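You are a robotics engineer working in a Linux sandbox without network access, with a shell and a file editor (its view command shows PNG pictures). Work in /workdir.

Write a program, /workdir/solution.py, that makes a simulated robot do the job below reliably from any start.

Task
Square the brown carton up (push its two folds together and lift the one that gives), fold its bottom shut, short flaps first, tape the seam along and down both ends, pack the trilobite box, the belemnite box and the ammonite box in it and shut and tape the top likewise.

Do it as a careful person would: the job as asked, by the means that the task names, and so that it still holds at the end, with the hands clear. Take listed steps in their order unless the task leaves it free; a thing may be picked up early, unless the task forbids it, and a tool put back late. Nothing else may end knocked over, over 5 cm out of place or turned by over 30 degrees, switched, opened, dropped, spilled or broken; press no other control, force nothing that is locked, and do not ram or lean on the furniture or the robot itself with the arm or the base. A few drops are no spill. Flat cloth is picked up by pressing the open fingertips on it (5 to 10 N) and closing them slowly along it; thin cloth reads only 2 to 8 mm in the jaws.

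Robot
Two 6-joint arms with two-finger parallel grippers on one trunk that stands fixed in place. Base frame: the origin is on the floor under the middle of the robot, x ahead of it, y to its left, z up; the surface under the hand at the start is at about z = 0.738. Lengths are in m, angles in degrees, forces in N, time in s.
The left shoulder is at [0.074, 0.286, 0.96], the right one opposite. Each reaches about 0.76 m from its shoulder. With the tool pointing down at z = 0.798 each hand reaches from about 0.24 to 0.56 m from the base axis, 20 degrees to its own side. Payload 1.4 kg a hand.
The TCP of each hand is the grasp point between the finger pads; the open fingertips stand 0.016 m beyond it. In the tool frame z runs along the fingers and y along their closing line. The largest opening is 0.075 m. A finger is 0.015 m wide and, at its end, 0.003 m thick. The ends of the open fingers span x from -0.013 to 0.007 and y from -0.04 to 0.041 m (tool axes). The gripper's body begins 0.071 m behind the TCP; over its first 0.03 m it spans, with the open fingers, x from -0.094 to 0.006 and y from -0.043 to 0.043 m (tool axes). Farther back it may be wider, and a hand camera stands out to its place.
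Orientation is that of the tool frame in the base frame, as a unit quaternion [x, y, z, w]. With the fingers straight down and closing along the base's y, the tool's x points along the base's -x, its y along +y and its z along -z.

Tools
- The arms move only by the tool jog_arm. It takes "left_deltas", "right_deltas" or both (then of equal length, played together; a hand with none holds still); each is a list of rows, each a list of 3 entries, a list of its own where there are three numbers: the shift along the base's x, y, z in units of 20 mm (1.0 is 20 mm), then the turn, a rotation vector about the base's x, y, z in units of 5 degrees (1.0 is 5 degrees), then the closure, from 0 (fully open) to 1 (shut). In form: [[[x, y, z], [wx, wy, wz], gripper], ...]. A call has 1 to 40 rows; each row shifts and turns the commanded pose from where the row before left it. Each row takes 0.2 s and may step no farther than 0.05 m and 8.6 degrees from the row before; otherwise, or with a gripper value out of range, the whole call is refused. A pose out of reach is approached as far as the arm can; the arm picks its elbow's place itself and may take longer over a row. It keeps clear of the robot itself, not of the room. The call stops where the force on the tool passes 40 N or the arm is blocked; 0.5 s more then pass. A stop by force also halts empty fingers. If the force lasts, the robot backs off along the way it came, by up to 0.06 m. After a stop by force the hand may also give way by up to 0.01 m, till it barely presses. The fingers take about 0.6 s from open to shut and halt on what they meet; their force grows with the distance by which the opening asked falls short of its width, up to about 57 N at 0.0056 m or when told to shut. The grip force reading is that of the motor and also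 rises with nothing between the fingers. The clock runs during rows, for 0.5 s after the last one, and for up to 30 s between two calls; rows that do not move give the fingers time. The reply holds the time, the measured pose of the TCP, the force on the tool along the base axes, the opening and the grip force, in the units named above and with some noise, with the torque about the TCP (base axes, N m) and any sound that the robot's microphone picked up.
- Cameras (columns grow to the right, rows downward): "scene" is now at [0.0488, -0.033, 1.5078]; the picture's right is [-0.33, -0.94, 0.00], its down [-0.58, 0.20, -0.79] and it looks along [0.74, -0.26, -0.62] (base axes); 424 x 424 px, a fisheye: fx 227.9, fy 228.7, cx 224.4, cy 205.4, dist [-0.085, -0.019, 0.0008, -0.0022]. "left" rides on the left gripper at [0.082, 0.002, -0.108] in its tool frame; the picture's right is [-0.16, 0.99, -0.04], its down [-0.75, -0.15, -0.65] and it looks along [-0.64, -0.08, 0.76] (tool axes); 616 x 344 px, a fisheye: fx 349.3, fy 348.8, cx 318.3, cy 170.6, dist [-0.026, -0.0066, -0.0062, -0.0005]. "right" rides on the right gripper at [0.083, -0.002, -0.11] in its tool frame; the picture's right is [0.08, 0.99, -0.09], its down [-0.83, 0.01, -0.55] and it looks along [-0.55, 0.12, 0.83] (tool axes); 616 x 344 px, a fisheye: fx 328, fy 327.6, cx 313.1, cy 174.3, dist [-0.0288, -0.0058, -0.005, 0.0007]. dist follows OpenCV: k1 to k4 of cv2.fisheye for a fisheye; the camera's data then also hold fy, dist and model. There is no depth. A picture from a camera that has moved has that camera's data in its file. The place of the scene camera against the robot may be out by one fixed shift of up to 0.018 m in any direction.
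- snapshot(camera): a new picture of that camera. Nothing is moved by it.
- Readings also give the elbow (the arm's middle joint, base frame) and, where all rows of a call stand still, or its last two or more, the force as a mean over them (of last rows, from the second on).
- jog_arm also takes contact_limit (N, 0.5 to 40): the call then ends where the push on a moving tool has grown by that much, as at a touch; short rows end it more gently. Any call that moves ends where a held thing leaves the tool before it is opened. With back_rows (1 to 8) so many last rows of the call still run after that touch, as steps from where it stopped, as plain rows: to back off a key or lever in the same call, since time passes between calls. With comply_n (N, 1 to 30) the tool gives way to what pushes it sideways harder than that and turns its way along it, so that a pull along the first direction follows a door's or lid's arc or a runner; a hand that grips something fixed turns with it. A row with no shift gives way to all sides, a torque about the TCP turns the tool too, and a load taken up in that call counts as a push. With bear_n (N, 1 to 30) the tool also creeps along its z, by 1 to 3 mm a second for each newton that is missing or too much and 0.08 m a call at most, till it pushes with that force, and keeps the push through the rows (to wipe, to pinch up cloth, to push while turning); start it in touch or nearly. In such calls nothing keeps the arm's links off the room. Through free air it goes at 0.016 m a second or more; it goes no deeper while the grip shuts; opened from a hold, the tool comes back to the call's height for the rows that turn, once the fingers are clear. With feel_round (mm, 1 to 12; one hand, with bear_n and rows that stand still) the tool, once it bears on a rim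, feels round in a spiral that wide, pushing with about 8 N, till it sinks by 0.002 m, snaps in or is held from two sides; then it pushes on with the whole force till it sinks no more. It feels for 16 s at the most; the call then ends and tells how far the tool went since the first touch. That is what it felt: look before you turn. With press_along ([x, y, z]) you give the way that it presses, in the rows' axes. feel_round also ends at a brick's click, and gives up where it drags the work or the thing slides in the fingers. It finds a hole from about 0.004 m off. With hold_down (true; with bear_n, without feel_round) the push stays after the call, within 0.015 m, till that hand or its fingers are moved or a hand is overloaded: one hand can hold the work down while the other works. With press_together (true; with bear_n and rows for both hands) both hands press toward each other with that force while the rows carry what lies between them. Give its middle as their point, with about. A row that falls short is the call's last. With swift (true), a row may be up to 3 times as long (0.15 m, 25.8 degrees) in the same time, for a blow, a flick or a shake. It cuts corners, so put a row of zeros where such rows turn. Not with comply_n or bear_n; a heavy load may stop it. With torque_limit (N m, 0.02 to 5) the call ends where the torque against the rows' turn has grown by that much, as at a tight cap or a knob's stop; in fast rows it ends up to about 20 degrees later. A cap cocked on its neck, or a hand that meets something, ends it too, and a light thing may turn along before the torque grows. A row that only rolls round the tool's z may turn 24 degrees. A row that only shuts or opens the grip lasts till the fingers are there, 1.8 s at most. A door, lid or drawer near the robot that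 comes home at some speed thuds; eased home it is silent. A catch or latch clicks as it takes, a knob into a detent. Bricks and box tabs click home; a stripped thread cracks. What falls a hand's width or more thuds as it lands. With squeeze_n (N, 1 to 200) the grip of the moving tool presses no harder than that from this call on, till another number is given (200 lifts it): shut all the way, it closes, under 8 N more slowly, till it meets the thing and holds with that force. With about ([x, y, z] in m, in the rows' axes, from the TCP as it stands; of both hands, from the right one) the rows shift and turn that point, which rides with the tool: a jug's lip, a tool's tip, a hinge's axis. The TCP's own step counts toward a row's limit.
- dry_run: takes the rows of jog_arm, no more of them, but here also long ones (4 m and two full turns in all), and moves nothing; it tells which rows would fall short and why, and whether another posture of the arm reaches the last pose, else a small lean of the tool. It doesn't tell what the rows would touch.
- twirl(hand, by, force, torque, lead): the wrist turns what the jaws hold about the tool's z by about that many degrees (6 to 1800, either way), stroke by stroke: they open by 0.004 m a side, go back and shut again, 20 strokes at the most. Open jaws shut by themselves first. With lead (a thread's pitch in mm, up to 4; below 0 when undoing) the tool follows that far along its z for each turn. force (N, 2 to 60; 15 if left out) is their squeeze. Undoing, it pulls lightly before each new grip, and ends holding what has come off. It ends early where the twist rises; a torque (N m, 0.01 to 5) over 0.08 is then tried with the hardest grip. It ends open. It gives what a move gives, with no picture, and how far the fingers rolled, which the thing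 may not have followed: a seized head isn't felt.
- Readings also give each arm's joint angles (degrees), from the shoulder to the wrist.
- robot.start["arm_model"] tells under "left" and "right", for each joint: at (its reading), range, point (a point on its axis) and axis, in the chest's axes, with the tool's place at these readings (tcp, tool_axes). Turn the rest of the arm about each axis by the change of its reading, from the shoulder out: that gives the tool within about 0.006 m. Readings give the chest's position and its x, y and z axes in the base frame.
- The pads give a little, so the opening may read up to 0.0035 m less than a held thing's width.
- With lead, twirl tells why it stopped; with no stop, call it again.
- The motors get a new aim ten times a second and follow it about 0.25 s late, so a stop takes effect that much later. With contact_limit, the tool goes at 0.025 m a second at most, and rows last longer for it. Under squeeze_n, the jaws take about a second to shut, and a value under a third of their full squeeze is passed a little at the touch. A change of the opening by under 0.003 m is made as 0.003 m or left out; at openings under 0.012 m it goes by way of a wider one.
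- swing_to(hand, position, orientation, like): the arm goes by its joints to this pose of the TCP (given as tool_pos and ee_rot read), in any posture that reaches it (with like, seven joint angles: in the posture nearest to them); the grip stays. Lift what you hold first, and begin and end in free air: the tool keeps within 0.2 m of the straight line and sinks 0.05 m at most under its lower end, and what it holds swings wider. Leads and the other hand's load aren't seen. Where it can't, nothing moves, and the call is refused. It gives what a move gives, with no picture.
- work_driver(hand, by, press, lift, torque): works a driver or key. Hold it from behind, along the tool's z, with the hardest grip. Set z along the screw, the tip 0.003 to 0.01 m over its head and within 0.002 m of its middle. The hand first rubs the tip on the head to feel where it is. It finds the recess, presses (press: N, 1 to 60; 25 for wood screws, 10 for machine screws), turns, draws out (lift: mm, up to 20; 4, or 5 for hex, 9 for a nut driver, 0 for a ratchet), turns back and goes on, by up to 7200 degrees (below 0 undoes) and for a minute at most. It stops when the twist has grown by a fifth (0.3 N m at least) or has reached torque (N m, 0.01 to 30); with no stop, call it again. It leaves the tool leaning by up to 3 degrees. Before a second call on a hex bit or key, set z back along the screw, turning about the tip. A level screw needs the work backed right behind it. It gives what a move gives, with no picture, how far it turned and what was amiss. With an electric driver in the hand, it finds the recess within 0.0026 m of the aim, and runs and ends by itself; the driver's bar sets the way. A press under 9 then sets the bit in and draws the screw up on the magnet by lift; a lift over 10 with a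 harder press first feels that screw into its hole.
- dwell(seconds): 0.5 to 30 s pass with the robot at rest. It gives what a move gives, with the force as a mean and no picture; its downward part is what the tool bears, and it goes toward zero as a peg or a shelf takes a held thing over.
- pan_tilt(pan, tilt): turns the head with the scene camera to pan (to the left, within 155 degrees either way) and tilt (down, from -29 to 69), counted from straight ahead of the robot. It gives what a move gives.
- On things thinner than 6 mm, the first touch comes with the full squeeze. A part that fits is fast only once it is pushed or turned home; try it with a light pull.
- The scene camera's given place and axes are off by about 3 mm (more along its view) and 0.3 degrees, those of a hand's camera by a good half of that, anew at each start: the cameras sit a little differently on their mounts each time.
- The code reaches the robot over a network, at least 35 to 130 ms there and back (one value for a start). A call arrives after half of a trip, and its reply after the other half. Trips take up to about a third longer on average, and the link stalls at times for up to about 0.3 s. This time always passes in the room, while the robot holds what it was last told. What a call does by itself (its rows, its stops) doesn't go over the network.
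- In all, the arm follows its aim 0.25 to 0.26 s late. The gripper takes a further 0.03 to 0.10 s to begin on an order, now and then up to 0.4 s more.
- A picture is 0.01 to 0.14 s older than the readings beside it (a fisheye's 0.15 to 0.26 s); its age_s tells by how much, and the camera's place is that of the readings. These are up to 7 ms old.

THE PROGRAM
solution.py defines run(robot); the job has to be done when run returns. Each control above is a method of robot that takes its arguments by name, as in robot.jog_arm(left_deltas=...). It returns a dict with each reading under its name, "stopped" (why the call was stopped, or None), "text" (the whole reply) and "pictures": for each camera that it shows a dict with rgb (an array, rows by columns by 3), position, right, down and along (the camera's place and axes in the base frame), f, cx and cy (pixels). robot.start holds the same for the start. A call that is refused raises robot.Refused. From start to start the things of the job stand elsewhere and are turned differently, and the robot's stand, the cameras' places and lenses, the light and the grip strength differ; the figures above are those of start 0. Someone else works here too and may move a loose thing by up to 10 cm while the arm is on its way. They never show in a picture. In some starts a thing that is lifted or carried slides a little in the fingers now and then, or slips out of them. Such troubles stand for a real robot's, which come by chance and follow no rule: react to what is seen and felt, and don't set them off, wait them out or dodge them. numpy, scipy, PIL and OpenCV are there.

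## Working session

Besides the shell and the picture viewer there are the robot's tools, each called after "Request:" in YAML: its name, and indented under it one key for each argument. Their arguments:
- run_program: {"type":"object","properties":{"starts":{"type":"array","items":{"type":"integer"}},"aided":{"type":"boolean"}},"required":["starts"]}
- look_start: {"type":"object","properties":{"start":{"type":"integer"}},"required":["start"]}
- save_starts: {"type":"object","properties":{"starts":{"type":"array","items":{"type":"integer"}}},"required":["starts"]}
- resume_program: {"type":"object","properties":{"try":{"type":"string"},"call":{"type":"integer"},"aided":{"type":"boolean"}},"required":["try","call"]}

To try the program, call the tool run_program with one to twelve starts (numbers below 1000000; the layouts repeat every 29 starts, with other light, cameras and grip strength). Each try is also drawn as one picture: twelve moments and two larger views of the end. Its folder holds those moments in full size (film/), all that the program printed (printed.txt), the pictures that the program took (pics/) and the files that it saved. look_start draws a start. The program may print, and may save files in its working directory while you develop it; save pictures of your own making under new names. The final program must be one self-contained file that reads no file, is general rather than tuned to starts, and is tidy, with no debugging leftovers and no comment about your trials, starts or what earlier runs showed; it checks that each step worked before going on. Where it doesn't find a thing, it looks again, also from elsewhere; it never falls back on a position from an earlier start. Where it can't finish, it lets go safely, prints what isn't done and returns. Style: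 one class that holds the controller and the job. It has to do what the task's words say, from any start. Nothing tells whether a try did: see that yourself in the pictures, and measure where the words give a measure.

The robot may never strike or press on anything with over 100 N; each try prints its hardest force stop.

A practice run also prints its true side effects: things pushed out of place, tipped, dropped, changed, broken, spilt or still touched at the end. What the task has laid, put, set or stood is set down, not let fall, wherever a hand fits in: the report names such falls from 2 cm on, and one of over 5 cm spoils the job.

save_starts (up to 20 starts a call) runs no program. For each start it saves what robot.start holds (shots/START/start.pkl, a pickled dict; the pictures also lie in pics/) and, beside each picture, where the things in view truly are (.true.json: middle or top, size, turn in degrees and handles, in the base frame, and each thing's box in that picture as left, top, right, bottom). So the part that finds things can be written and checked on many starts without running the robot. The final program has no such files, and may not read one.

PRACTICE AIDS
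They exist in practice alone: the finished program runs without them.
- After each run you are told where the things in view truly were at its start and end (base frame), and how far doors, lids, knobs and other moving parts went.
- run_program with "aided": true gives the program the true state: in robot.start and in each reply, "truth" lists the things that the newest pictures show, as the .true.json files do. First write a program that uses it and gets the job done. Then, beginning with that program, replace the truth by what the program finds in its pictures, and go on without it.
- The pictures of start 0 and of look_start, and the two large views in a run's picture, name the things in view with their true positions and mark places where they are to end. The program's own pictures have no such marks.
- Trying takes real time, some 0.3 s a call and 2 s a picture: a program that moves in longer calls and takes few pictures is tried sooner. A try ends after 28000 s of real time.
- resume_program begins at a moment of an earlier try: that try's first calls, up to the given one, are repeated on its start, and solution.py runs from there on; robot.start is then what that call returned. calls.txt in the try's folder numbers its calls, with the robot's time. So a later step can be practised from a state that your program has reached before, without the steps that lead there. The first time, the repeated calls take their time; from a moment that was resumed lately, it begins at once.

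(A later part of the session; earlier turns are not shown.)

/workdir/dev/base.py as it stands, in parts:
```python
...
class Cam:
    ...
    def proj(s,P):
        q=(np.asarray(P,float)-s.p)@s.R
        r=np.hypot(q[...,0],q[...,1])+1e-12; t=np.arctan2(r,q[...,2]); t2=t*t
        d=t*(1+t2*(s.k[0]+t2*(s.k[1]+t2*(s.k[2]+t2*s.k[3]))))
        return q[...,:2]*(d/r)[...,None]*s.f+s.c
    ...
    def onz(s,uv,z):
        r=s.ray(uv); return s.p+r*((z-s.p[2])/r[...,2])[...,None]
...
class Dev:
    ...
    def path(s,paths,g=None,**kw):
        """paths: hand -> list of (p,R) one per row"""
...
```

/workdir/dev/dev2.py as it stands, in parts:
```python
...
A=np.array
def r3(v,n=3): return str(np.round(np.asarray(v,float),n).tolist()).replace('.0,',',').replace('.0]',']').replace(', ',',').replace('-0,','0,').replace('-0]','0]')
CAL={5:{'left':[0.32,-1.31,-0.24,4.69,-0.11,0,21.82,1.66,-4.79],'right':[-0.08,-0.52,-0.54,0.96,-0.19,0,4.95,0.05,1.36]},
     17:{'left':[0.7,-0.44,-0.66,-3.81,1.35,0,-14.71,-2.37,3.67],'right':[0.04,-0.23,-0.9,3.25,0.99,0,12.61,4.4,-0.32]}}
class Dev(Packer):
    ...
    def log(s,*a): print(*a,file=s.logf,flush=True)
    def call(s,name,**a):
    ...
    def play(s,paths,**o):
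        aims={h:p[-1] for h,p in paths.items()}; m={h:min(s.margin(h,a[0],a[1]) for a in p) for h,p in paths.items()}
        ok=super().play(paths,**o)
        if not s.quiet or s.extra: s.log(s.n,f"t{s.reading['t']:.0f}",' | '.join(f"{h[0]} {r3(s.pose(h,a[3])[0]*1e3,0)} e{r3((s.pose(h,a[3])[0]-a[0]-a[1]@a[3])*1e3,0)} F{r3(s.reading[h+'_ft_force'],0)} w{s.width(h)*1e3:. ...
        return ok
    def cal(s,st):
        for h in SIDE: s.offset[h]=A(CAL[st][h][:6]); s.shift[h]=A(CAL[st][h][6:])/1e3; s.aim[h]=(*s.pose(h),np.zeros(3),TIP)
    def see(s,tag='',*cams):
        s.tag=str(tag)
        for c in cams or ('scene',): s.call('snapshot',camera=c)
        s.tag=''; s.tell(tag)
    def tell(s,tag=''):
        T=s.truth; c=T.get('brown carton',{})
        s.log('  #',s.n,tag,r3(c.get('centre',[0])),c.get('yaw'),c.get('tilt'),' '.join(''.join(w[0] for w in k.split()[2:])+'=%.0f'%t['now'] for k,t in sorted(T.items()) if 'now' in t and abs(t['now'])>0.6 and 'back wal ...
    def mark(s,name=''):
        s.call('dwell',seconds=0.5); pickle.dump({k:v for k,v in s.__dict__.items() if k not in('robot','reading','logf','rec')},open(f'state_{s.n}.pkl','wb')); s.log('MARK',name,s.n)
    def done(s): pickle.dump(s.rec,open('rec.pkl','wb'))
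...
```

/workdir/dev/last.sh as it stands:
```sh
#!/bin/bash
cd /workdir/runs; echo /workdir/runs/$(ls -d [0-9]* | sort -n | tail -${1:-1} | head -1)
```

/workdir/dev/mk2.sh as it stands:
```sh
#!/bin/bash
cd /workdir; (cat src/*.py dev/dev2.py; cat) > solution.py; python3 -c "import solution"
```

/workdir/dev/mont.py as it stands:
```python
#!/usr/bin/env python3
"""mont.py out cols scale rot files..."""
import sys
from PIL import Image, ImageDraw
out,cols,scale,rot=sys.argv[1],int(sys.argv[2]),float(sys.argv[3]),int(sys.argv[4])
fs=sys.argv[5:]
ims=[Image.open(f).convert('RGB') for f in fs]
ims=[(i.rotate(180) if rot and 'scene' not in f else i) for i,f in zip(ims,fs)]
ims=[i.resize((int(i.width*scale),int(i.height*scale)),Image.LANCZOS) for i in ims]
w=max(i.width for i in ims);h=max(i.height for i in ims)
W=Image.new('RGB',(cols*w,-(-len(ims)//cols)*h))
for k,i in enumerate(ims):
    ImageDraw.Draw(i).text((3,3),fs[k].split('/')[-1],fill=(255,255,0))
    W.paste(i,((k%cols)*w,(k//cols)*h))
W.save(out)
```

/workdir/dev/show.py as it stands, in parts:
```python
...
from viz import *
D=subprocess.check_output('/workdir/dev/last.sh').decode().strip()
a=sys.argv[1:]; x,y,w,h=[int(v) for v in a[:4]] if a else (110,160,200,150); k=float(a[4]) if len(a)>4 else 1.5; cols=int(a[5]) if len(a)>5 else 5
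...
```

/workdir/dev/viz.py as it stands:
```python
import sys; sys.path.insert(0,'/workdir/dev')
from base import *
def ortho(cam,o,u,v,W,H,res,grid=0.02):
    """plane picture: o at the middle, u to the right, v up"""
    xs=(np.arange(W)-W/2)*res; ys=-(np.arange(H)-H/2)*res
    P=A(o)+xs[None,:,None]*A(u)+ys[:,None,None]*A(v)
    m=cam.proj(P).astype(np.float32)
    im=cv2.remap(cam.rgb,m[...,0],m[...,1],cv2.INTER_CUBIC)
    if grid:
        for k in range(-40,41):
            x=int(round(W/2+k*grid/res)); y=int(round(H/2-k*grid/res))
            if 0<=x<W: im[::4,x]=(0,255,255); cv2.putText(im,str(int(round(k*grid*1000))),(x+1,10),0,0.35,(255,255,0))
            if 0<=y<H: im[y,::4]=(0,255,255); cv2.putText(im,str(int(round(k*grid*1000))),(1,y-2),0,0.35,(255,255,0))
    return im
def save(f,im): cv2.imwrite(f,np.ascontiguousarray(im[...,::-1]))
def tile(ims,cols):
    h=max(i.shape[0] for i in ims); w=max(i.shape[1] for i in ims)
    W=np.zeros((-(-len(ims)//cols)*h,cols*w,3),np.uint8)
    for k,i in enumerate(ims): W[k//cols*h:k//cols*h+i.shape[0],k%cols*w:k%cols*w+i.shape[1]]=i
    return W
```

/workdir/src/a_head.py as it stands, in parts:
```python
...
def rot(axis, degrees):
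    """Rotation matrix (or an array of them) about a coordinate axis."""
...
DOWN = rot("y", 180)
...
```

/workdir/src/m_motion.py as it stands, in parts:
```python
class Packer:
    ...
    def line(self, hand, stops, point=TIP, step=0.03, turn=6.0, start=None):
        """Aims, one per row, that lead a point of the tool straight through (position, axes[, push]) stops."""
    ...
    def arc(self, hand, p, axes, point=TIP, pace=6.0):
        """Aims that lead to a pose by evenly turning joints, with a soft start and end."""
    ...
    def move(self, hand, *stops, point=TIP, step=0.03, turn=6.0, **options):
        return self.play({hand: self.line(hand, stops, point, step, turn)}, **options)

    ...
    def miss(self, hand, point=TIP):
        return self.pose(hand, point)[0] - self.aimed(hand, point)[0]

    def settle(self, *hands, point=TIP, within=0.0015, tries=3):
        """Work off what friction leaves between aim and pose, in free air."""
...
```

```bash
cd /workdir && dev/lg; python3 dev/mont.py /tmp/a.png 3 0.8 1 $(dev/last.sh)/v*left*.png
```

```text
40 t62 r [463,-241,827] e[3,1,5] F[0,1,-8] w22 
  # 41  [0.4,-0.171,0.749] -100.0 0 lw=2
  gun [0.441,-0.178,0.968] -86.0 88 off [1,-2,1] dir [0.98,0.21,0]
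42 t64 r [496,-255,797] e[-4,-5,-2] F[-3,0,-2] w22 
  gun [0.489,-0.224,0.946] -76.0 90 off [-3,-1,1] dir [0.98,0.21,-0.01]
43 t66 l [488,-64,879] e[1,0,2] F[-6,3,0] w75 
  # 44 over [0.4,-0.171,0.749] -100.0 0 lw=2
MARK  45
46 t70 r [495,-251,764] e[-5,-1,-5] F[-1,1,9] w22 MARGIN-0 
  # 48 down [0.4,-0.171,0.749] -100.0 0 lw=2
  gun [0.488,-0.221,0.917] -74.0 90 off [-6,1,1] dir [0.98,0.22,-0.01]
49 t71 r [490,-239,764] e[-5,-9,-5] F[-1,-3,7] w22 MARGIN-0 
  # 51 pull [0.4,-0.171,0.749] -100.0 0 lw=2
  gun [0.486,-0.212,0.917] -76.0 90 off [-5,4,0] dir [0.98,0.22,-0.02]
52 t73 r [486,-220,766] e[-4,-9,-3] F[-1,-4,7] w22 
  # 54 pull [0.4,-0.171,0.749] -100.0 0 lw=2
  gun [0.481,-0.194,0.917] -76.0 90 off [-3,4,1] dir [0.98,0.22,0]
55 t76 r [478,-190,765] e[-3,-8,-4] F[-2,-3,8] w22 
  # 57 pull [0.4,-0.171,0.749] -100.0 0 lw=2
  gun [0.473,-0.163,0.917] -76.0 90 off [-4,4,1] dir [0.98,0.22,0]
MARK  58
59 t79 r [485,-187,806] e[3,-4,7] F[0,0,-8] w22 
  # 61 lift [0.4,-0.171,0.749] -100.0 0 lw=2
  gun [0.473,-0.159,0.952] -73.0 92 off [0,-1,1] dir [0.98,0.22,0]
```

View /tmp/a.png

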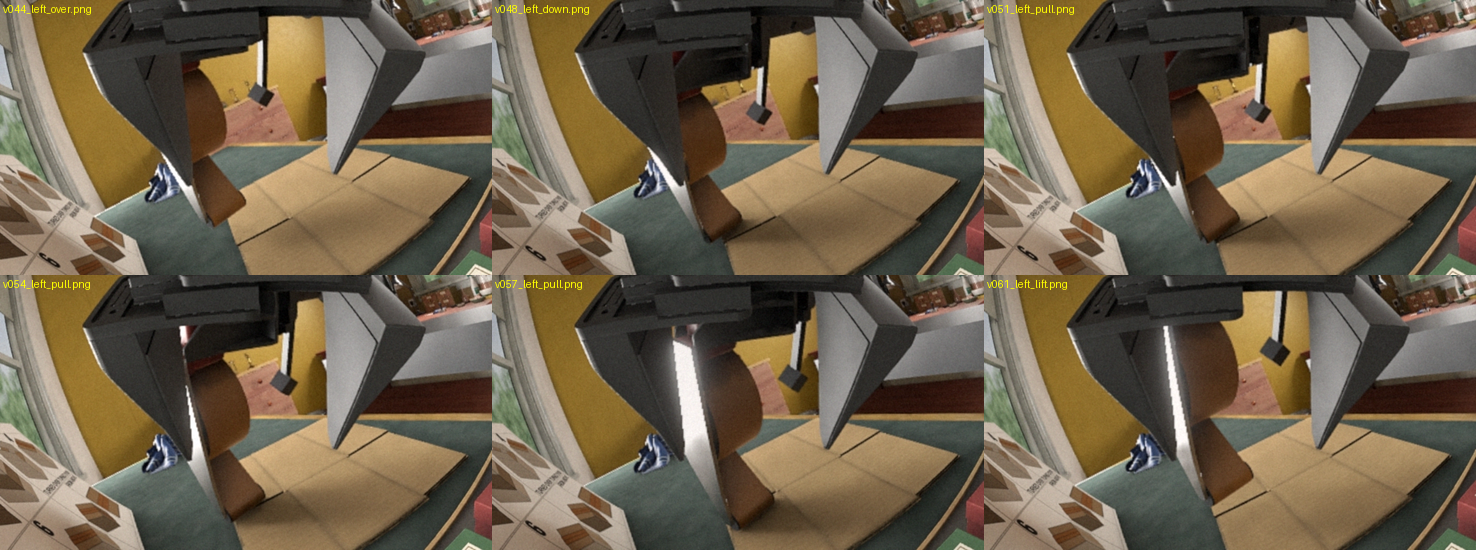

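```bash
cd /workdir && cat > dev/crop.py <<'EOF'
#!/usr/bin/env python3
"""crop.py cols scale  glob:x,y,w,h ...  (hand pictures are turned by 180 first) -> /tmp/a.png"""
import sys,glob,cv2,subprocess; sys.path.insert(0,'/workdir/dev')
from viz import tile
D=subprocess.check_output('/workdir/dev/last.sh').decode().strip(); ims=[]
for a in sys.argv[3:]:
    g,b=a.split(':'); b=[float(v) for v in b.split(',')]; x,y,w,h=map(int,b[:4]); k=b[4] if len(b)>4 else float(sys.argv[2])
    for f in sorted(glob.glob(g if '/' in g else D+'/'+g)):
        im=cv2.imread(f); im=im if 'scene' in f else im[::-1,::-1]
        im=cv2.resize(im[y:y+h,x:x+w],None,fx=k,fy=k,interpolation=cv2.INTER_CUBIC if k>1 else cv2.INTER_AREA); cv2.putText(im,f.split('/')[-1][1:-4].replace('_scene',''),(2,12),0,0.45,(0,255,255)); ims.append(im)
cv2.imwrite('/tmp/a.png',tile(ims,int(sys.argv[1])))
EOF
chmod +x dev/crop.py; dev/crop.py 4 3 'v054_left*:220,230,120,114' 'v061_left*:220,220,120,114' 'runs/005_start1/v033*:140,180,120,120' 'runs/005_start1/v039*:80,224,120,120' 'runs/005_start1/v006*:340,170,120,120' 'runs/005_start1/v009*:300,100,240,240,1.5' 'runs/005_start1/v036*:60,104,240,240,1.5' 'runs/005_start1/v029*:60,0,360,344,1'
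```

```text
(no output)
```

View /tmp/a.png

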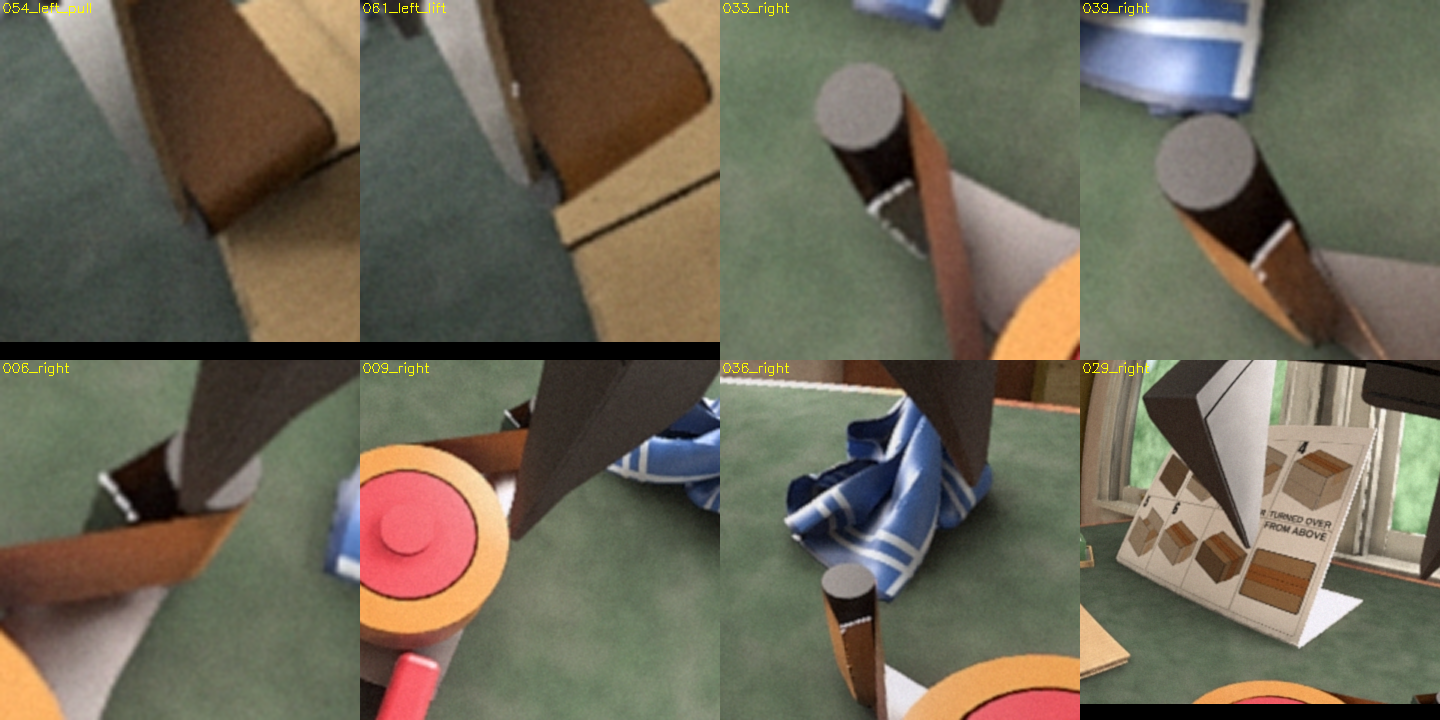

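```bash
cd /workdir
cat > /tmp/t.py <<'EOF'
import sys; sys.path.insert(0,'/workdir/dev')
from viz import *
R5=pickle.load(open('runs/005_start1/rec.pkl','rb'))
def draw(r,x,z0,z1,y):
    c=Cam(r['pic']); im=c.rgb.copy()
    t=np.linspace(0,1,60)[:,None]
    for a,b in [((x,-y,z1),(x,y,z1)),((x,-y,z0),(x,y,z0)),((x,-y,z1),(-.1,-y,z1)),((x,y,z1),(-.1,y,z1))]:
        P=A(a)+(A(b)-A(a))*t; P=P[((P-c.p)@c.R)[:,2]>0.05]
        for u in c.proj(P): cv2.circle(im,tuple(int(v) for v in u),1,(0,255,255),-1)
    return im if r['cam']=='scene' else im[::-1,::-1]
save('/tmp/a.png',tile([draw(r,.2,.87,.89,.4) for r in R5 if r['n'] in(19,25,42)],3))
EOF
python3 /tmp/t.py
```

```text
(no output)
```

View /tmp/a.png

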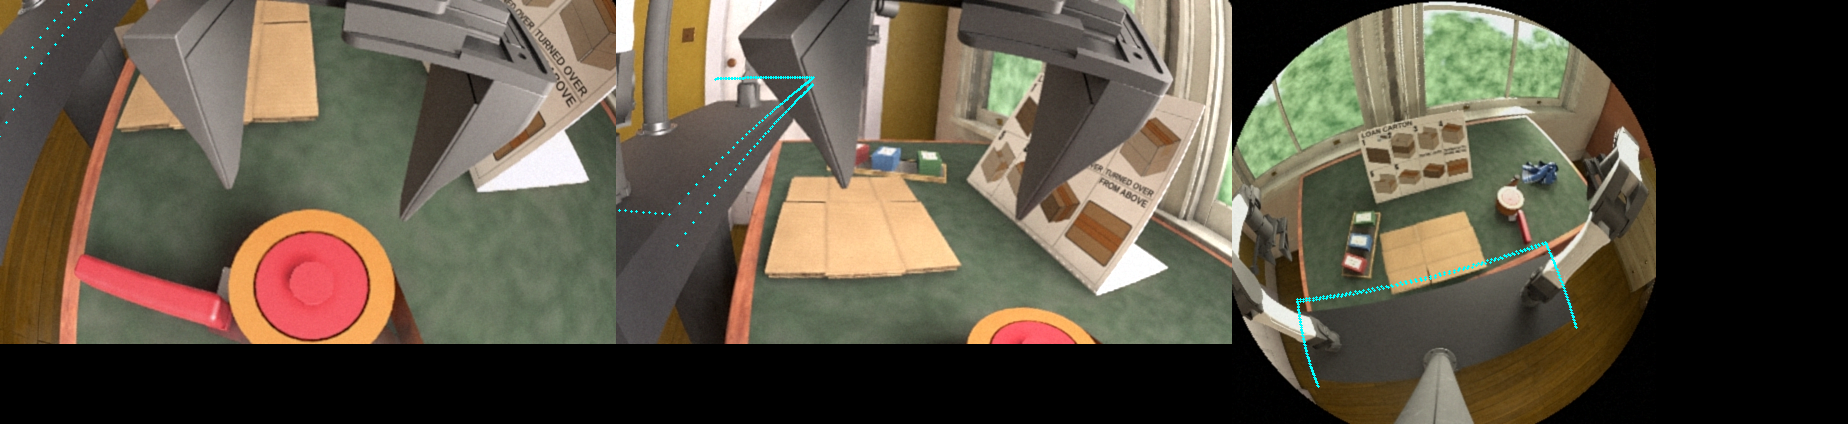

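```bash
cd /workdir && cat > /tmp/t.py <<'EOF'
import sys; sys.path.insert(0,'/workdir/dev')
from viz import *
R5={r['n']:Cam(r['pic']) for r in pickle.load(open('runs/005_start1/rec.pkl','rb'))}
for z in (.8,.82,.84,.86):
    print(z,'scene',r3(R5[42].onz(A([(218,292),(108,310),(298,262),(325,255),(76,312)]),z)[:,:2]),'side',r3(R5[25].onz(A([615,343])-A([(106,205),(24,335),(134,103),(40,130)]),z)[:,:2]))
EOF
python3 /tmp/t.py
```

```text
0.8 scene [[0.162, -0.082], [0.174, 0.281], [0.177, -0.367], [0.165, -0.484], [0.178, 0.419]] side [[0.155, -0.214], [0.146, -0.419], [-0.009, 0.48], [-0.167, 0.147]]
0.82 scene [[0.158, -0.08], [0.169, 0.272], [0.173, -0.357], [0.161, -0.47], [0.174, 0.406]] side [[0.172, -0.252], [0.164, -0.433], [0.026, 0.361], [-0.113, 0.067]]
0.84 scene [[0.154, -0.078], [0.165, 0.263], [0.168, -0.346], [0.157, -0.456], [0.169, 0.393]] side [[0.188, -0.291], [0.181, -0.448], [0.062, 0.242], [-0.059, -0.014]]
0.86 scene [[0.15, -0.076], [0.161, 0.254], [0.164, -0.336], [0.153, -0.442], [0.165, 0.38]] side [[0.205, -0.33], [0.199, -0.463], [0.098, 0.123], [-0.005, -0.094]]
```

```bash
cd /workdir && dev/mk2.sh <<'EOF'
def run(robot):
    d=Dev(robot); d.cal(17); l,r='left','right'
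    d.call('pan_tilt',pan=-20,tilt=58); d.see()
    T=0.747; C=d.truth['brown carton']; Rc=rot('z',C['yaw']+90); s=-Rc[:,1]; f=Rc[:,0]
    L=A(C['centre'])-0.1*s; L[2]=T
    RL=Rc@rot('y',-22)@rot('x',-15)@rot('z',-90)@DOWN; RR=Rc@rot('x',42)@DOWN
    pl=L+.118*s-.115*f; pr=L+.34*s-.02*f
    d.closure={l:1,r:1}
    d.play({l:d.arc(l,pl-.012*f+.05*Z,RL),r:d.arc(r,pr+.015*s+.05*Z,RR)})
    d.play({l:d.line(l,[(pl-.012*f+.007*Z,RL)],step=.008),r:d.line(r,[(pr+.015*s+.003*Z,RR)],step=.008)}); d.settle(l,r)
    d.see('near',l,r); d.mark()
    d.move(l,(pl+.002*f+.007*Z,RL),step=.003); d.see('touch',l)
    d.move(l,(pl+.002*f+.004*Z,RL),(pl+.002*f+.004*Z,RL,-12*Z),step=.002); d.see('press',l)
    d.mark()
    arcp=lambda th:L+(.2+.14*np.cos(np.radians(th)))*s+(.14*np.sin(np.radians(th))-.002)*Z-.02*f
    d.move(r,(arcp(2),RR,-2*s),step=.003); d.see('rt',r)
    for th in (10,25,45):
        d.move(r,(arcp(th),RR,-2*s+Z),step=.005); d.see(th,l,r)
    d.mark(); d.done()
EOF
```

```text
(no output)
```

Request:
run_program:
  starts: [17]
  aided: true

```text
start 17: the program ran to its end; ended at 27 s after 27 calls; force stops 0; side effects: none; picture: runs/018_start17/film.png
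truly, at the start (base frame, m): brown carton middle [0.4, -0.171, 0.749], turned -100.0 degrees; trilobite box middle [0.297, 0.035, 0.773], turned 91.0 degrees; brown carton inside top [0.361, -0.163, 0.821], turned -100.0 degrees; belemnite box middle [0.461, 0.043, 0.773], turned -99.0 degrees; ammonite box middle [0.377, 0.035, 0.773], turned 169.0 degrees; brown carton front bottom flap middle [0.32, -0.156, 0.749], turned to 0.0 degrees (shut 90.0, open 0.0); brown carton left bottom flap middle [0.329, -0.127, 0.755], turned to 0.0 degrees (shut 90.0, open 0.0); brown carton back bottom flap middle [0.295, -0.294, 0.758], turned to 0.0 degrees (shut 90.0, open 0.0); brown carton left wall middle [0.405, -0.141, 0.755], turned to 2.0 degrees (shut 90.0, open 0.0); brown carton back wall middle [0.375, -0.308, 0.758], turned to 178.0 degrees (shut 90.0, open 0.0); brown carton front top flap middle [0.48, -0.185, 0.749], turned to 0.0 degrees (shut 90.0, open 0.0); brown carton left top flap middle [0.481, -0.155, 0.755], turned to 0.0 degrees (shut 90.0, open 0.0); brown carton back top flap middle [0.455, -0.323, 0.758], turned to 0.0 degrees (shut 90.0, open 0.0); loan board middle [0.377, 0.035, 0.753], turned 90.0 degrees; carton leaflet middle [0.721, -0.25, 0.88], turned -82.0 degrees; red tape gun middle [0.407, -0.552, 0.776], turned -6.0 degrees
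truly, at the end (base frame, m): brown carton middle [0.406, -0.156, 0.749], turned -102.0 degrees; trilobite box middle [0.297, 0.035, 0.773], turned 91.0 degrees; brown carton inside top [0.367, -0.148, 0.821], turned -102.0 degrees; belemnite box middle [0.461, 0.043, 0.773], turned -99.0 degrees; ammonite box middle [0.377, 0.035, 0.773], turned 169.0 degrees; brown carton front bottom flap middle [0.326, -0.14, 0.749], turned to -0.0 degrees (shut 90.0, open 0.0); brown carton left bottom flap middle [0.336, -0.111, 0.756], turned to 0.0 degrees (shut 90.0, open 0.0); brown carton right wall middle [0.371, -0.323, 0.752], turned to 2.0 degrees (shut 90.0, open 0.0); brown carton back bottom flap middle [0.298, -0.277, 0.758], turned to 0.1 degrees (shut 90.0, open 0.0); brown carton right bottom flap middle [0.295, -0.307, 0.752], turned to 0.1 degrees (shut 90.0, open 0.0); brown carton back wall middle [0.377, -0.293, 0.758], turned to 178.0 degrees (shut 90.0, open 0.0); brown carton left wall middle [0.412, -0.127, 0.756], turned to 2.0 degrees (shut 90.0, open 0.0); brown carton right top flap middle [0.447, -0.339, 0.752], turned to 0.1 degrees (shut 90.0, open 0.0); brown carton back top flap middle [0.457, -0.31, 0.758], turned to 0.1 degrees (shut 90.0, open 0.0); brown carton front top flap middle [0.485, -0.173, 0.749], turned to -0.0 degrees (shut 90.0, open 0.0); brown carton left top flap middle [0.488, -0.143, 0.756], turned to 0.0 degrees (shut 90.0, open 0.0)
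truly, parts that move: brown carton front bottom flap turns from 90 (shut) to 0 (open) degrees: 0 at the start, 0 to 0 on the way, -0 at the end; brown carton left bottom flap turns from 90 (shut) to 0 (open) degrees: 0 at the start, 0 to 0 on the way, 0 at the end; brown carton back bottom flap turns from 90 (shut) to 0 (open) degrees: 0 at the start, 0 to 0.1 on the way, 0.1 at the end; brown carton left wall turns from 90 (shut) to 0 (open) degrees: 2 at the start, 2 to 2 on the way, 2 at the end; brown carton back wall turns from 90 (shut) to 0 (open) degrees: 178 at the start, 178 to 178 on the way, 178 at the end; brown carton front top flap turns from 90 (shut) to 0 (open) degrees: 0 at the start, 0 to 0 on the way, -0 at the end; brown carton left top flap turns from 90 (shut) to 0 (open) degrees: 0 at the start, 0 to 0 on the way, 0 at the end; brown carton back top flap turns from 90 (shut) to 0 (open) degrees: 0 at the start, 0 to 0.1 on the way, 0.1 at the end
```

```bash
cd /workdir && dev/lg; dev/crop.py 6 1 'v*left*:190,120,250,224' 'v*right*:190,120,250,224'
```

```text
  # 2  [0.4,-0.171,0.749] -100.0 0 lw=2
3 t6 l [268,-167,797] e[-3,-1,0] F[-2,4,0] w0 | r [334,-417,797] e[-2,2,0] F[1,0,2] w0 
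4 t8 l [268,-167,757] e[-3,0,3] F[-2,1,3] w0 | r [333,-414,751] e[-3,5,1] F[0,-1,4] w0 
5 t9 l [269,-169,756] e[-2,-2,2] F[-3,4,5] w0 | r [335,-416,751] e[-1,3,1] F[-1,3,0] w0 
6 t10 l [270,-169,756] e[-1,-2,2] F[-3,2,4] w0 | r [335,-416,751] e[-1,3,1] F[0,0,-1] w0 
7 t11 l [270,-169,756] e[-2,-2,2] F[-5,7,5] w0 | r [335,-417,751] e[-1,2,1] F[-1,2,0] w0 
  # 9 near [0.4,-0.171,0.749] -100.0 0 lw=2
MARK  10
11 t14 l [277,-169,756] e[-8,0,2] F[-3,6,3] w0 
  # 12 touch [0.402,-0.171,0.749] -101.0 0 lw=2
13 t16 l [276,-167,753] e[-10,3,2] F[-3,2,19] w0 
  # 14 press [0.402,-0.171,0.749] -101.0 0 lw=2
MARK  15
16 t19 r [336,-396,752] e[-3,7,2] F[2,-3,-2] w0 
  # 17 rt [0.404,-0.164,0.749] -101.0 0 lw=2
18 t20 r [336,-391,774] e[-3,10,4] F[2,-3,-3] w0 
  # 20 10 [0.405,-0.16,0.755] -102.0 4 lw=2
21 t22 r [338,-380,810] e[-3,11,6] F[3,-3,-2] w0 
  # 23 25 [0.406,-0.156,0.749] -102.0 0 lw=2
24 t25 r [344,-354,850] e[-2,10,6] F[2,-3,-2] w0 
  # 26 45 [0.406,-0.156,0.749] -102.0 0 lw=2
MARK  27
```

View /tmp/a.png

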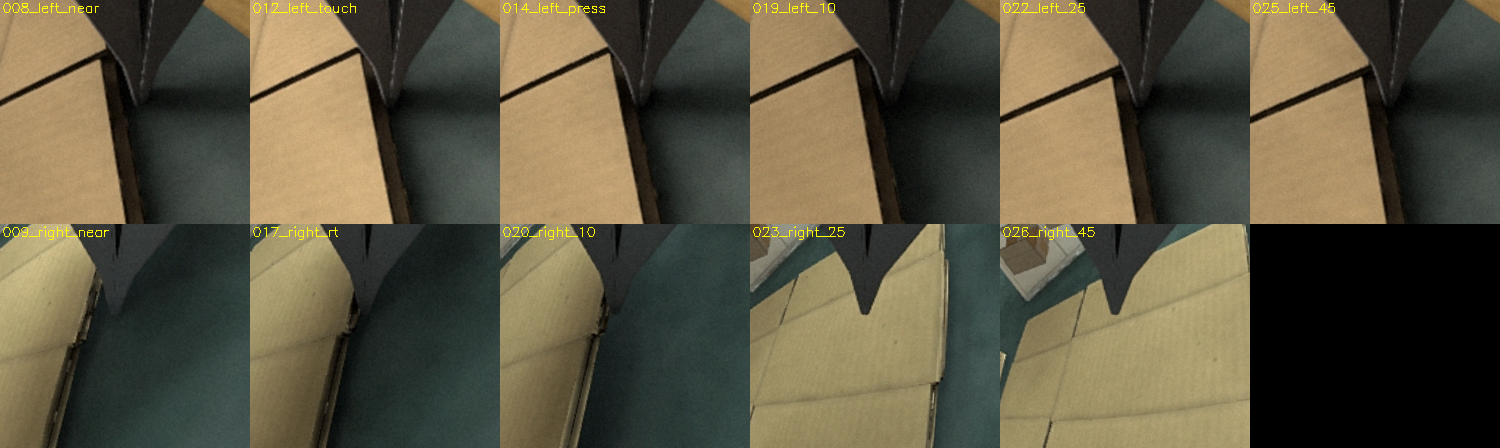

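```bash
cd /workdir && dev/mk2.sh <<'EOF'
def run(robot):
    d=Dev(robot); d.cal(17); l,r='left','right'
    d.call('pan_tilt',pan=-20,tilt=58); d.see()
    T=0.747
    for i,(tl,tr,zr) in enumerate([(38,40,.0055),(38,40,.008),(28,40,.004),(45,45,.0065)]):
        d.quiet=True
        C=d.truth['brown carton']; Rc=rot('z',C['yaw']+90); s=-Rc[:,1]; f=Rc[:,0]
        L=A(C['centre'])-0.1*s; L[2]=T
        RL=Rc@rot('x',-tl)@DOWN; RR=Rc@rot('x',tr)@DOWN
        d.closure={l:1,r:1}
        def both(kl,zl,kr,zr,F=0,P=0,step=.004): return d.play({l:d.line(l,[(L+kl*s+zl*Z,RL,F*s-P*Z)],step=step),r:d.line(r,[(L+(.34-kr)*s+zr*Z,RR,-F*s)],step=step)})
        if i==0: d.play({l:d.arc(l,L-.012*s+.05*Z,RL),r:d.arc(r,L+.352*s+.05*Z,RR)})
        both(-.012,.01,-.012,.02,step=.01)
        both(-.004,.004,-.008,zr); d.settle(l,r,within=.001); d.quiet=False
        both(-.003,.002,-.008,zr,0,10)
        both(-.003,.002,.0,zr,8,10); d.see('touch',l,r)
        both(-.003,.002,.0,zr+.015,12,10); d.tell('up')
        both(-.003,.002,.0,zr+.02,24,10); d.see('hard',l,r)
        if d.truth['brown carton left wall']['now']>3: break
        d.quiet=True
        both(-.003,.002,.0,zr,6,5); both(-.012,.01,-.012,zr+.005); d.see()
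    d.mark(); d.done()
EOF
```

```text
(no output)
```

Request:
run_program:
  starts: [17]
  aided: true

```text
start 17: the program ran to its end; ended at 70 s after 65 calls; force stops 2, the hardest at 44 N; side effects: loan back is still touched; picture: runs/019_start17/film.png
truly, at the start (base frame, m): brown carton middle [0.4, -0.171, 0.749], turned -100.0 degrees; trilobite box middle [0.297, 0.035, 0.773], turned 91.0 degrees; brown carton inside top [0.361, -0.163, 0.821], turned -100.0 degrees; belemnite box middle [0.461, 0.043, 0.773], turned -99.0 degrees; ammonite box middle [0.377, 0.035, 0.773], turned 169.0 degrees; brown carton front bottom flap middle [0.32, -0.156, 0.749], turned to 0.0 degrees (shut 90.0, open 0.0); brown carton left bottom flap middle [0.329, -0.127, 0.755], turned to 0.0 degrees (shut 90.0, open 0.0); brown carton back bottom flap middle [0.295, -0.294, 0.758], turned to 0.0 degrees (shut 90.0, open 0.0); brown carton left wall middle [0.405, -0.141, 0.755], turned to 2.0 degrees (shut 90.0, open 0.0); brown carton back wall middle [0.375, -0.308, 0.758], turned to 178.0 degrees (shut 90.0, open 0.0); brown carton front top flap middle [0.48, -0.185, 0.749], turned to 0.0 degrees (shut 90.0, open 0.0); brown carton left top flap middle [0.481, -0.155, 0.755], turned to 0.0 degrees (shut 90.0, open 0.0); brown carton back top flap middle [0.455, -0.323, 0.758], turned to 0.0 degrees (shut 90.0, open 0.0); loan board middle [0.377, 0.035, 0.753], turned 90.0 degrees; carton leaflet middle [0.721, -0.25, 0.88], turned -82.0 degrees; red tape gun middle [0.407, -0.552, 0.776], turned -6.0 degrees
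truly, at the end (base frame, m): brown carton middle [0.402, -0.39, 0.753], turned -89.0 degrees; trilobite box middle [0.298, 0.036, 0.773], turned 92.0 degrees; brown carton inside top [0.362, -0.394, 0.824], turned -89.0 degrees; ammonite box middle [0.378, 0.037, 0.773], turned 169.0 degrees; brown carton back wall middle [0.405, -0.531, 0.757], turned to 178.0 degrees (shut 90.0, open 0.0); brown carton back top flap middle [0.486, -0.529, 0.757], turned to 0.0 degrees (shut 90.0, open 0.0); brown carton right bottom flap middle [0.328, -0.562, 0.749], turned to 0.1 degrees (shut 90.0, open 0.0); red tape gun middle [0.437, -0.673, 0.776], turned -35.0 degrees; brown carton back bottom flap middle [0.323, -0.532, 0.756], turned to 0.2 degrees (shut 90.0, open 0.0); brown carton left bottom flap middle [0.324, -0.362, 0.76], turned to 0.1 degrees (shut 90.0, open 0.0); brown carton left wall middle [0.401, -0.361, 0.76], turned to 2.0 degrees (shut 90.0, open 0.0); brown carton front bottom flap middle [0.321, -0.392, 0.753], turned to -0.0 degrees (shut 90.0, open 0.0); brown carton left top flap middle [0.479, -0.359, 0.76], turned to 0.0 degrees (shut 90.0, open 0.0); brown carton front top flap middle [0.483, -0.389, 0.753], turned to 0.0 degrees (shut 90.0, open 0.0); loan board middle [0.378, 0.037, 0.753], turned 91.0 degrees; polishing cloth middle [0.553, -0.83, 0.77], its own corners [[0.54, -0.816, 0.75], [0.565, -0.926, 0.755], [0.577, -0.766, 0.786], [0.559, -0.704, 0.751]], 18% lying open
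truly, parts that move: brown carton front bottom flap turns from 90 (shut) to 0 (open) degrees: 0 at the start, 0 to 0 on the way, -0 at the end; brown carton left bottom flap turns from 90 (shut) to 0 (open) degrees: 0 at the start, 0 to 0.1 on the way, 0.1 at the end; brown carton back bottom flap turns from 90 (shut) to 0 (open) degrees: 0 at the start, 0 to 0.2 on the way, 0.2 at the end; brown carton left wall turns from 90 (shut) to 0 (open) degrees: 2 at the start, 2 to 2 on the way, 2 at the end; brown carton back wall turns from 90 (shut) to 0 (open) degrees: 178 at the start, 178 to 178 on the way, 178 at the end; brown carton front top flap turns from 90 (shut) to 0 (open) degrees: 0 at the start, 0 to 0 on the way, 0 at the end; brown carton left top flap turns from 90 (shut) to 0 (open) degrees: 0 at the start, 0 to 0 on the way, 0 at the end; brown carton back top flap turns from 90 (shut) to 0 (open) degrees: 0 at the start, 0 to 0 on the way, 0 at the end
```

```bash
cd /workdir && dev/lg; dev/crop.py 8 2 'v*left*:280,180,90,90' 'v*right*:260,170,90,90'
```

```text
  # 2  [0.4,-0.171,0.749] -100.0 0 lw=2
9 t12 l [419,-68,749] e[1,1,0] F[-2,0,15] w0 | r [358,-412,759] e[2,3,7] F[-1,1,12] w0 
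10 t14 l [418,-73,753] e[0,-4,4] F[0,7,10] w0 | r [364,-377,772] e[5,31,19] F[1,-4,6] w0 
  # 12 touch [0.4,-0.171,0.749] -100.0 0 lw=2
13 t15 l [402,-107,754] e[-16,-37,5] F[-1,2,3] w0 | r [354,-354,791] e[-5,53,24] F[2,-3,-2] w0 
  # 13 up [0.388,-0.2,0.749] -98.0 0 lw=2
14 t17 l [372,-152,780] e[-46,-83,31] F[-5,3,1] w0 | r [355,-312,832] e[-3,96,60] F[0,-1,-1] w0 
  # 16 hard [0.378,-0.224,0.749] -95.0 0 lw=2
  # 19  [0.378,-0.226,0.752] -95.0 2 lw=2
25 t28 l [389,-120,751] e[2,3,2] F[4,1,17] w0 | r [358,-470,764] e[1,3,9] F[-3,3,12] w0 
26 t29 l [388,-124,753] e[1,0,4] F[0,11,10] w0 | r [357,-429,779] e[0,36,24] F[3,-3,2] w0 
  # 28 touch [0.377,-0.227,0.749] -94.0 0 lw=2
29 t31 l [372,-156,755] e[-15,-33,6] F[-4,4,3] w0 | r [350,-408,796] e[-7,57,26] F[3,-4,-1] w0 
  # 29 up [0.366,-0.25,0.749] -91.0 0 lw=2
30 t32 l [356,-203,786] e[-31,-80,37] F[-3,2,0] w0 | r [362,-367,821] e[4,98,46] F[0,-1,1] w0 
  # 32 hard [0.359,-0.272,0.749] -89.0 0 lw=2
  # 35  [0.359,-0.272,0.749] -89.0 0 lw=2
41 t43 l [358,-164,752] e[1,5,3] F[4,1,17] w0 | r [378,-531,755] e[15,-11,4] F[6,-3,12] w0 MARGIN-2 
42 t44 l [357,-168,754] e[0,1,5] F[1,9,10] w0 | r [382,-497,766] e[19,15,15] F[3,-6,6] w0 MARGIN-1 
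  # 44 touch [0.358,-0.271,0.749] -88.0 0 lw=2
45 t46 l [349,-211,758] e[-8,-42,9] F[-4,4,2] w0 | r [388,-482,770] e[25,30,4] F[3,-5,2] w0 MARGIN-1 
  # 45 up [0.351,-0.306,0.75] -86.0 0 lw=2
46 t48 l [345,-273,813] e[-13,-104,64] F[-4,4,0] w0 | r [400,-442,768] e[37,70,-3] F[-3,2,2] w0 MARGIN-2 
  # 48 hard [0.354,-0.318,0.749] -87.0 0 lw=2
  # 51  [0.364,-0.354,0.753] -89.0 2 lw=2
52 t53 l [359,-177,759] e[-3,65,2] F[0,0,0] w0 | r [426,-568,761] e[57,38,-6] F[1,-3,2] w0 MARGIN-26 STOP  row 5 (right hand): the force on the tool passed its limit at 44 N (the readings are from after thestopped in row
53 t56 l [362,-220,756] e[0,30,5] F[2,-1,0] w0 | r [429,-572,761] e[61,30,7] F[0,-1,3] w0 MARGIN-25 STOP  row 15 (right hand): the force on the tool passed its limit at 43 N (the readings are from after thstopped in row 
54 t60 l [360,-220,751] e[-2,31,2] F[-4,15,22] w0 | r [427,-578,753] e[59,24,-1] F[-6,11,32] w0 MARGIN-25 
55 t62 l [365,-230,753] e[3,21,4] F[2,16,15] w0 | r [429,-575,753] e[61,19,-1] F[-5,3,31] w0 MARGIN-25 
  # 57 touch [0.402,-0.391,0.753] -89.0 2 lw=2
58 t63 l [363,-262,757] e[0,-11,8] F[-2,10,5] w0 | r [433,-575,755] e[65,19,-14] F[3,-6,21] w0 MARGIN-26 
  # 58 up [0.402,-0.391,0.753] -89.0 2 lw=2
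59 t65 l [335,-313,792] e[-27,-62,43] F[-3,4,1] w0 | r [445,-562,753] e[77,32,-20] F[-4,-5,25] w0 MARGIN-26 
  # 61 hard [0.402,-0.39,0.753] -89.0 2 lw=2
  # 64  [0.402,-0.39,0.753] -89.0 2 lw=2
MARK  65
```

View /tmp/a.png

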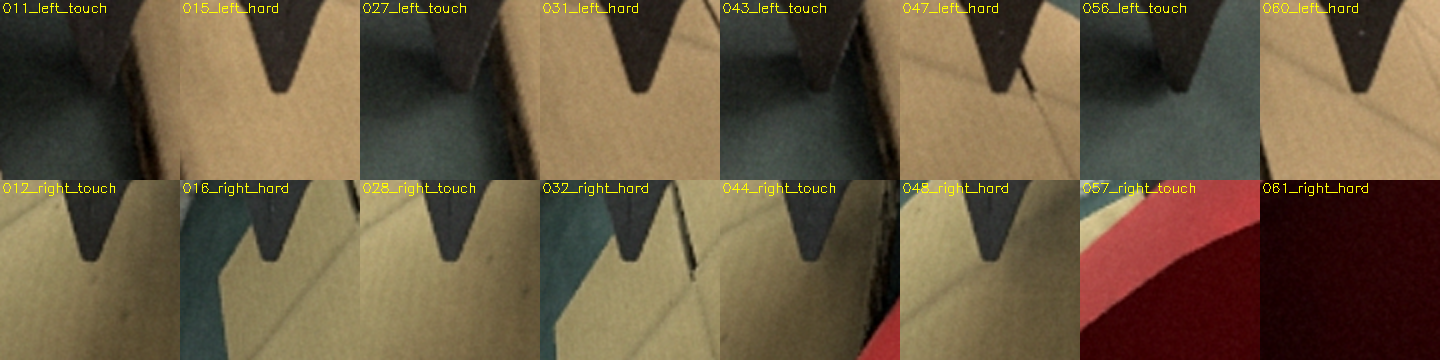

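```bash
cd /workdir && dev/mk2.sh <<'EOF'
def run(robot):
    d=Dev(robot); d.cal(5); l,r='left','right'
    d.call('pan_tilt',pan=-30,tilt=58); d.see()
    T=d.truth['brown carton']['foot_top_z'][0]; d.log(T)
    for i,(tl,tr,zr) in enumerate([(38,30,.006),(38,30,.004),(28,30,.0075),(45,35,.005)]):
        d.quiet=True
        C=d.truth['brown carton']; Rc=rot('z',C['yaw']+90); s=-Rc[:,1]; f=Rc[:,0]
        L=A(C['centre'])-0.1*s; L[2]=T
        RL=Rc@rot('x',-tl)@DOWN; RR=Rc@rot('x',tr)@rot('y',-10)@DOWN
        d.closure={l:1,r:1}
        def both(kl,zl,kr,zr,F=0,P=0,step=.004): return d.play({l:d.line(l,[(L+kl*s+zl*Z,RL,F*s-P*Z)],step=step),r:d.line(r,[(L+(.34-kr)*s+zr*Z,RR,-F*s)],step=step)})
        if i==0: d.play({l:d.arc(l,L-.012*s+.05*Z,RL),r:d.arc(r,L+.352*s+.05*Z,RR)})
        both(-.012,.01,-.012,.02,step=.01)
        both(.001,.004,-.008,zr); d.settle(l,r,within=.001); d.quiet=False
        both(.001,.002,-.008,zr,0,8)
        both(.001,.002,.0,zr,5,8); d.see('touch',l,r)
        if np.linalg.norm(d.miss(r))>.015: break
        both(.001,.002,.0,zr+.012,10,8); d.tell('up')
        if np.linalg.norm(d.miss(r))>.02: break
        both(.001,.002,.0,zr+.02,24,8); d.see('hard',l,r)
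        if d.truth['brown carton left wall']['now']>3 or np.linalg.norm(d.miss(r))>.04: break
        d.quiet=True
        both(.001,.002,.0,zr,6,5); both(-.012,.01,-.012,zr+.005); d.see()
    d.mark(); d.done()
EOF
```

```text
(no output)
```

Request:
run_program:
  starts: [5]
  aided: true

```text
start 5: the program ran to its end; ended at 27 s after 40 calls; force stops 0; side effects: none; picture: runs/020_start5/film.png
truly, at the start (base frame, m): brown carton middle [0.332, -0.206, 0.745], turned -66.0 degrees; trilobite box middle [0.439, 0.026, 0.77], turned -91.0 degrees; brown carton inside top [0.296, -0.222, 0.817], turned -66.0 degrees; belemnite box middle [0.358, 0.02, 0.77], turned 78.0 degrees; ammonite box middle [0.263, 0.024, 0.77], turned -103.0 degrees; brown carton back bottom flap middle [0.316, -0.367, 0.754], turned to 0.0 degrees (shut 90.0, open 0.0); brown carton back wall middle [0.39, -0.333, 0.754], turned to 178.0 degrees (shut 90.0, open 0.0); brown carton front bottom flap middle [0.258, -0.24, 0.745], turned to 0.0 degrees (shut 90.0, open 0.0); brown carton left bottom flap middle [0.249, -0.211, 0.751], turned to 0.0 degrees (shut 90.0, open 0.0); brown carton left wall middle [0.319, -0.179, 0.751], turned to 2.0 degrees (shut 90.0, open 0.0); brown carton back top flap middle [0.464, -0.3, 0.754], turned to 0.0 degrees (shut 90.0, open 0.0); brown carton front top flap middle [0.406, -0.172, 0.745], turned to 0.0 degrees (shut 90.0, open 0.0); brown carton left top flap middle [0.39, -0.146, 0.751], turned to 0.0 degrees (shut 90.0, open 0.0); carton leaflet middle [0.653, -0.329, 0.876], turned -87.0 degrees; red tape gun middle [0.294, -0.609, 0.772], turned 6.0 degrees; loan board middle [0.35, 0.023, 0.75],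 turned -97.0 degrees
truly, at the end (base frame, m): brown carton middle [0.293, -0.141, 0.745], turned -85.0 degrees; trilobite box middle [0.439, 0.038, 0.77], turned -89.0 degrees; brown carton inside top [0.254, -0.144, 0.817], turned -85.0 degrees; belemnite box middle [0.358, 0.029, 0.77], turned 81.0 degrees; ammonite box middle [0.262, 0.028, 0.77], turned -100.0 degrees; brown carton back wall middle [0.306, -0.28, 0.754], turned to 178.0 degrees (shut 90.0, open 0.0); brown carton back top flap middle [0.387, -0.272, 0.754], turned to 0.0 degrees (shut 90.0, open 0.0); brown carton front top flap middle [0.374, -0.133, 0.745], turned to 0.3 degrees (shut 90.0, open 0.0); brown carton back bottom flap middle [0.225, -0.287, 0.754], turned to 0.1 degrees (shut 90.0, open 0.0); brown carton right top flap middle [0.386, -0.303, 0.747], turned to -0.0 degrees (shut 90.0, open 0.0); brown carton left top flap middle [0.367, -0.103, 0.751], turned to 0.0 degrees (shut 90.0, open 0.0); brown carton right bottom flap middle [0.232, -0.317, 0.747], turned to -0.0 degrees (shut 90.0, open 0.0); brown carton left wall middle [0.29, -0.111, 0.751], turned to 2.0 degrees (shut 90.0, open 0.0); brown carton front bottom flap middle [0.212, -0.148, 0.745], turned to -0.0 degrees (shut 90.0, open 0.0); brown carton left bottom flap middle [0.213, -0.118, 0.751], turned to 0.1 degrees (shut 90.0, open 0.0); loan board middle [0.35, 0.032, 0.75], turned -94.0 degrees
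truly, parts that move: brown carton back bottom flap turns from 90 (shut) to 0 (open) degrees: 0 at the start, 0 to 0.1 on the way, 0.1 at the end; brown carton back wall turns from 90 (shut) to 0 (open) degrees: 178 at the start, 178 to 178 on the way, 178 at the end; brown carton front bottom flap turns from 90 (shut) to 0 (open) degrees: 0 at the start, 0 to 0 on the way, -0 at the end; brown carton left bottom flap turns from 90 (shut) to 0 (open) degrees: 0 at the start, 0 to 0.1 on the way, 0.1 at the end; brown carton left wall turns from 90 (shut) to 0 (open) degrees: 2 at the start, 2 to 2 on the way, 2 at the end; brown carton back top flap turns from 90 (shut) to 0 (open) degrees: 0 at the start, 0 to 0 on the way, 0 at the end; brown carton front top flap turns from 90 (shut) to 0 (open) degrees: 0 at the start, 0 to 0.3 on the way, 0.3 at the end; brown carton left top flap turns from 90 (shut) to 0 (open) degrees: 0 at the start, 0 to 0 on the way, 0 at the end
```

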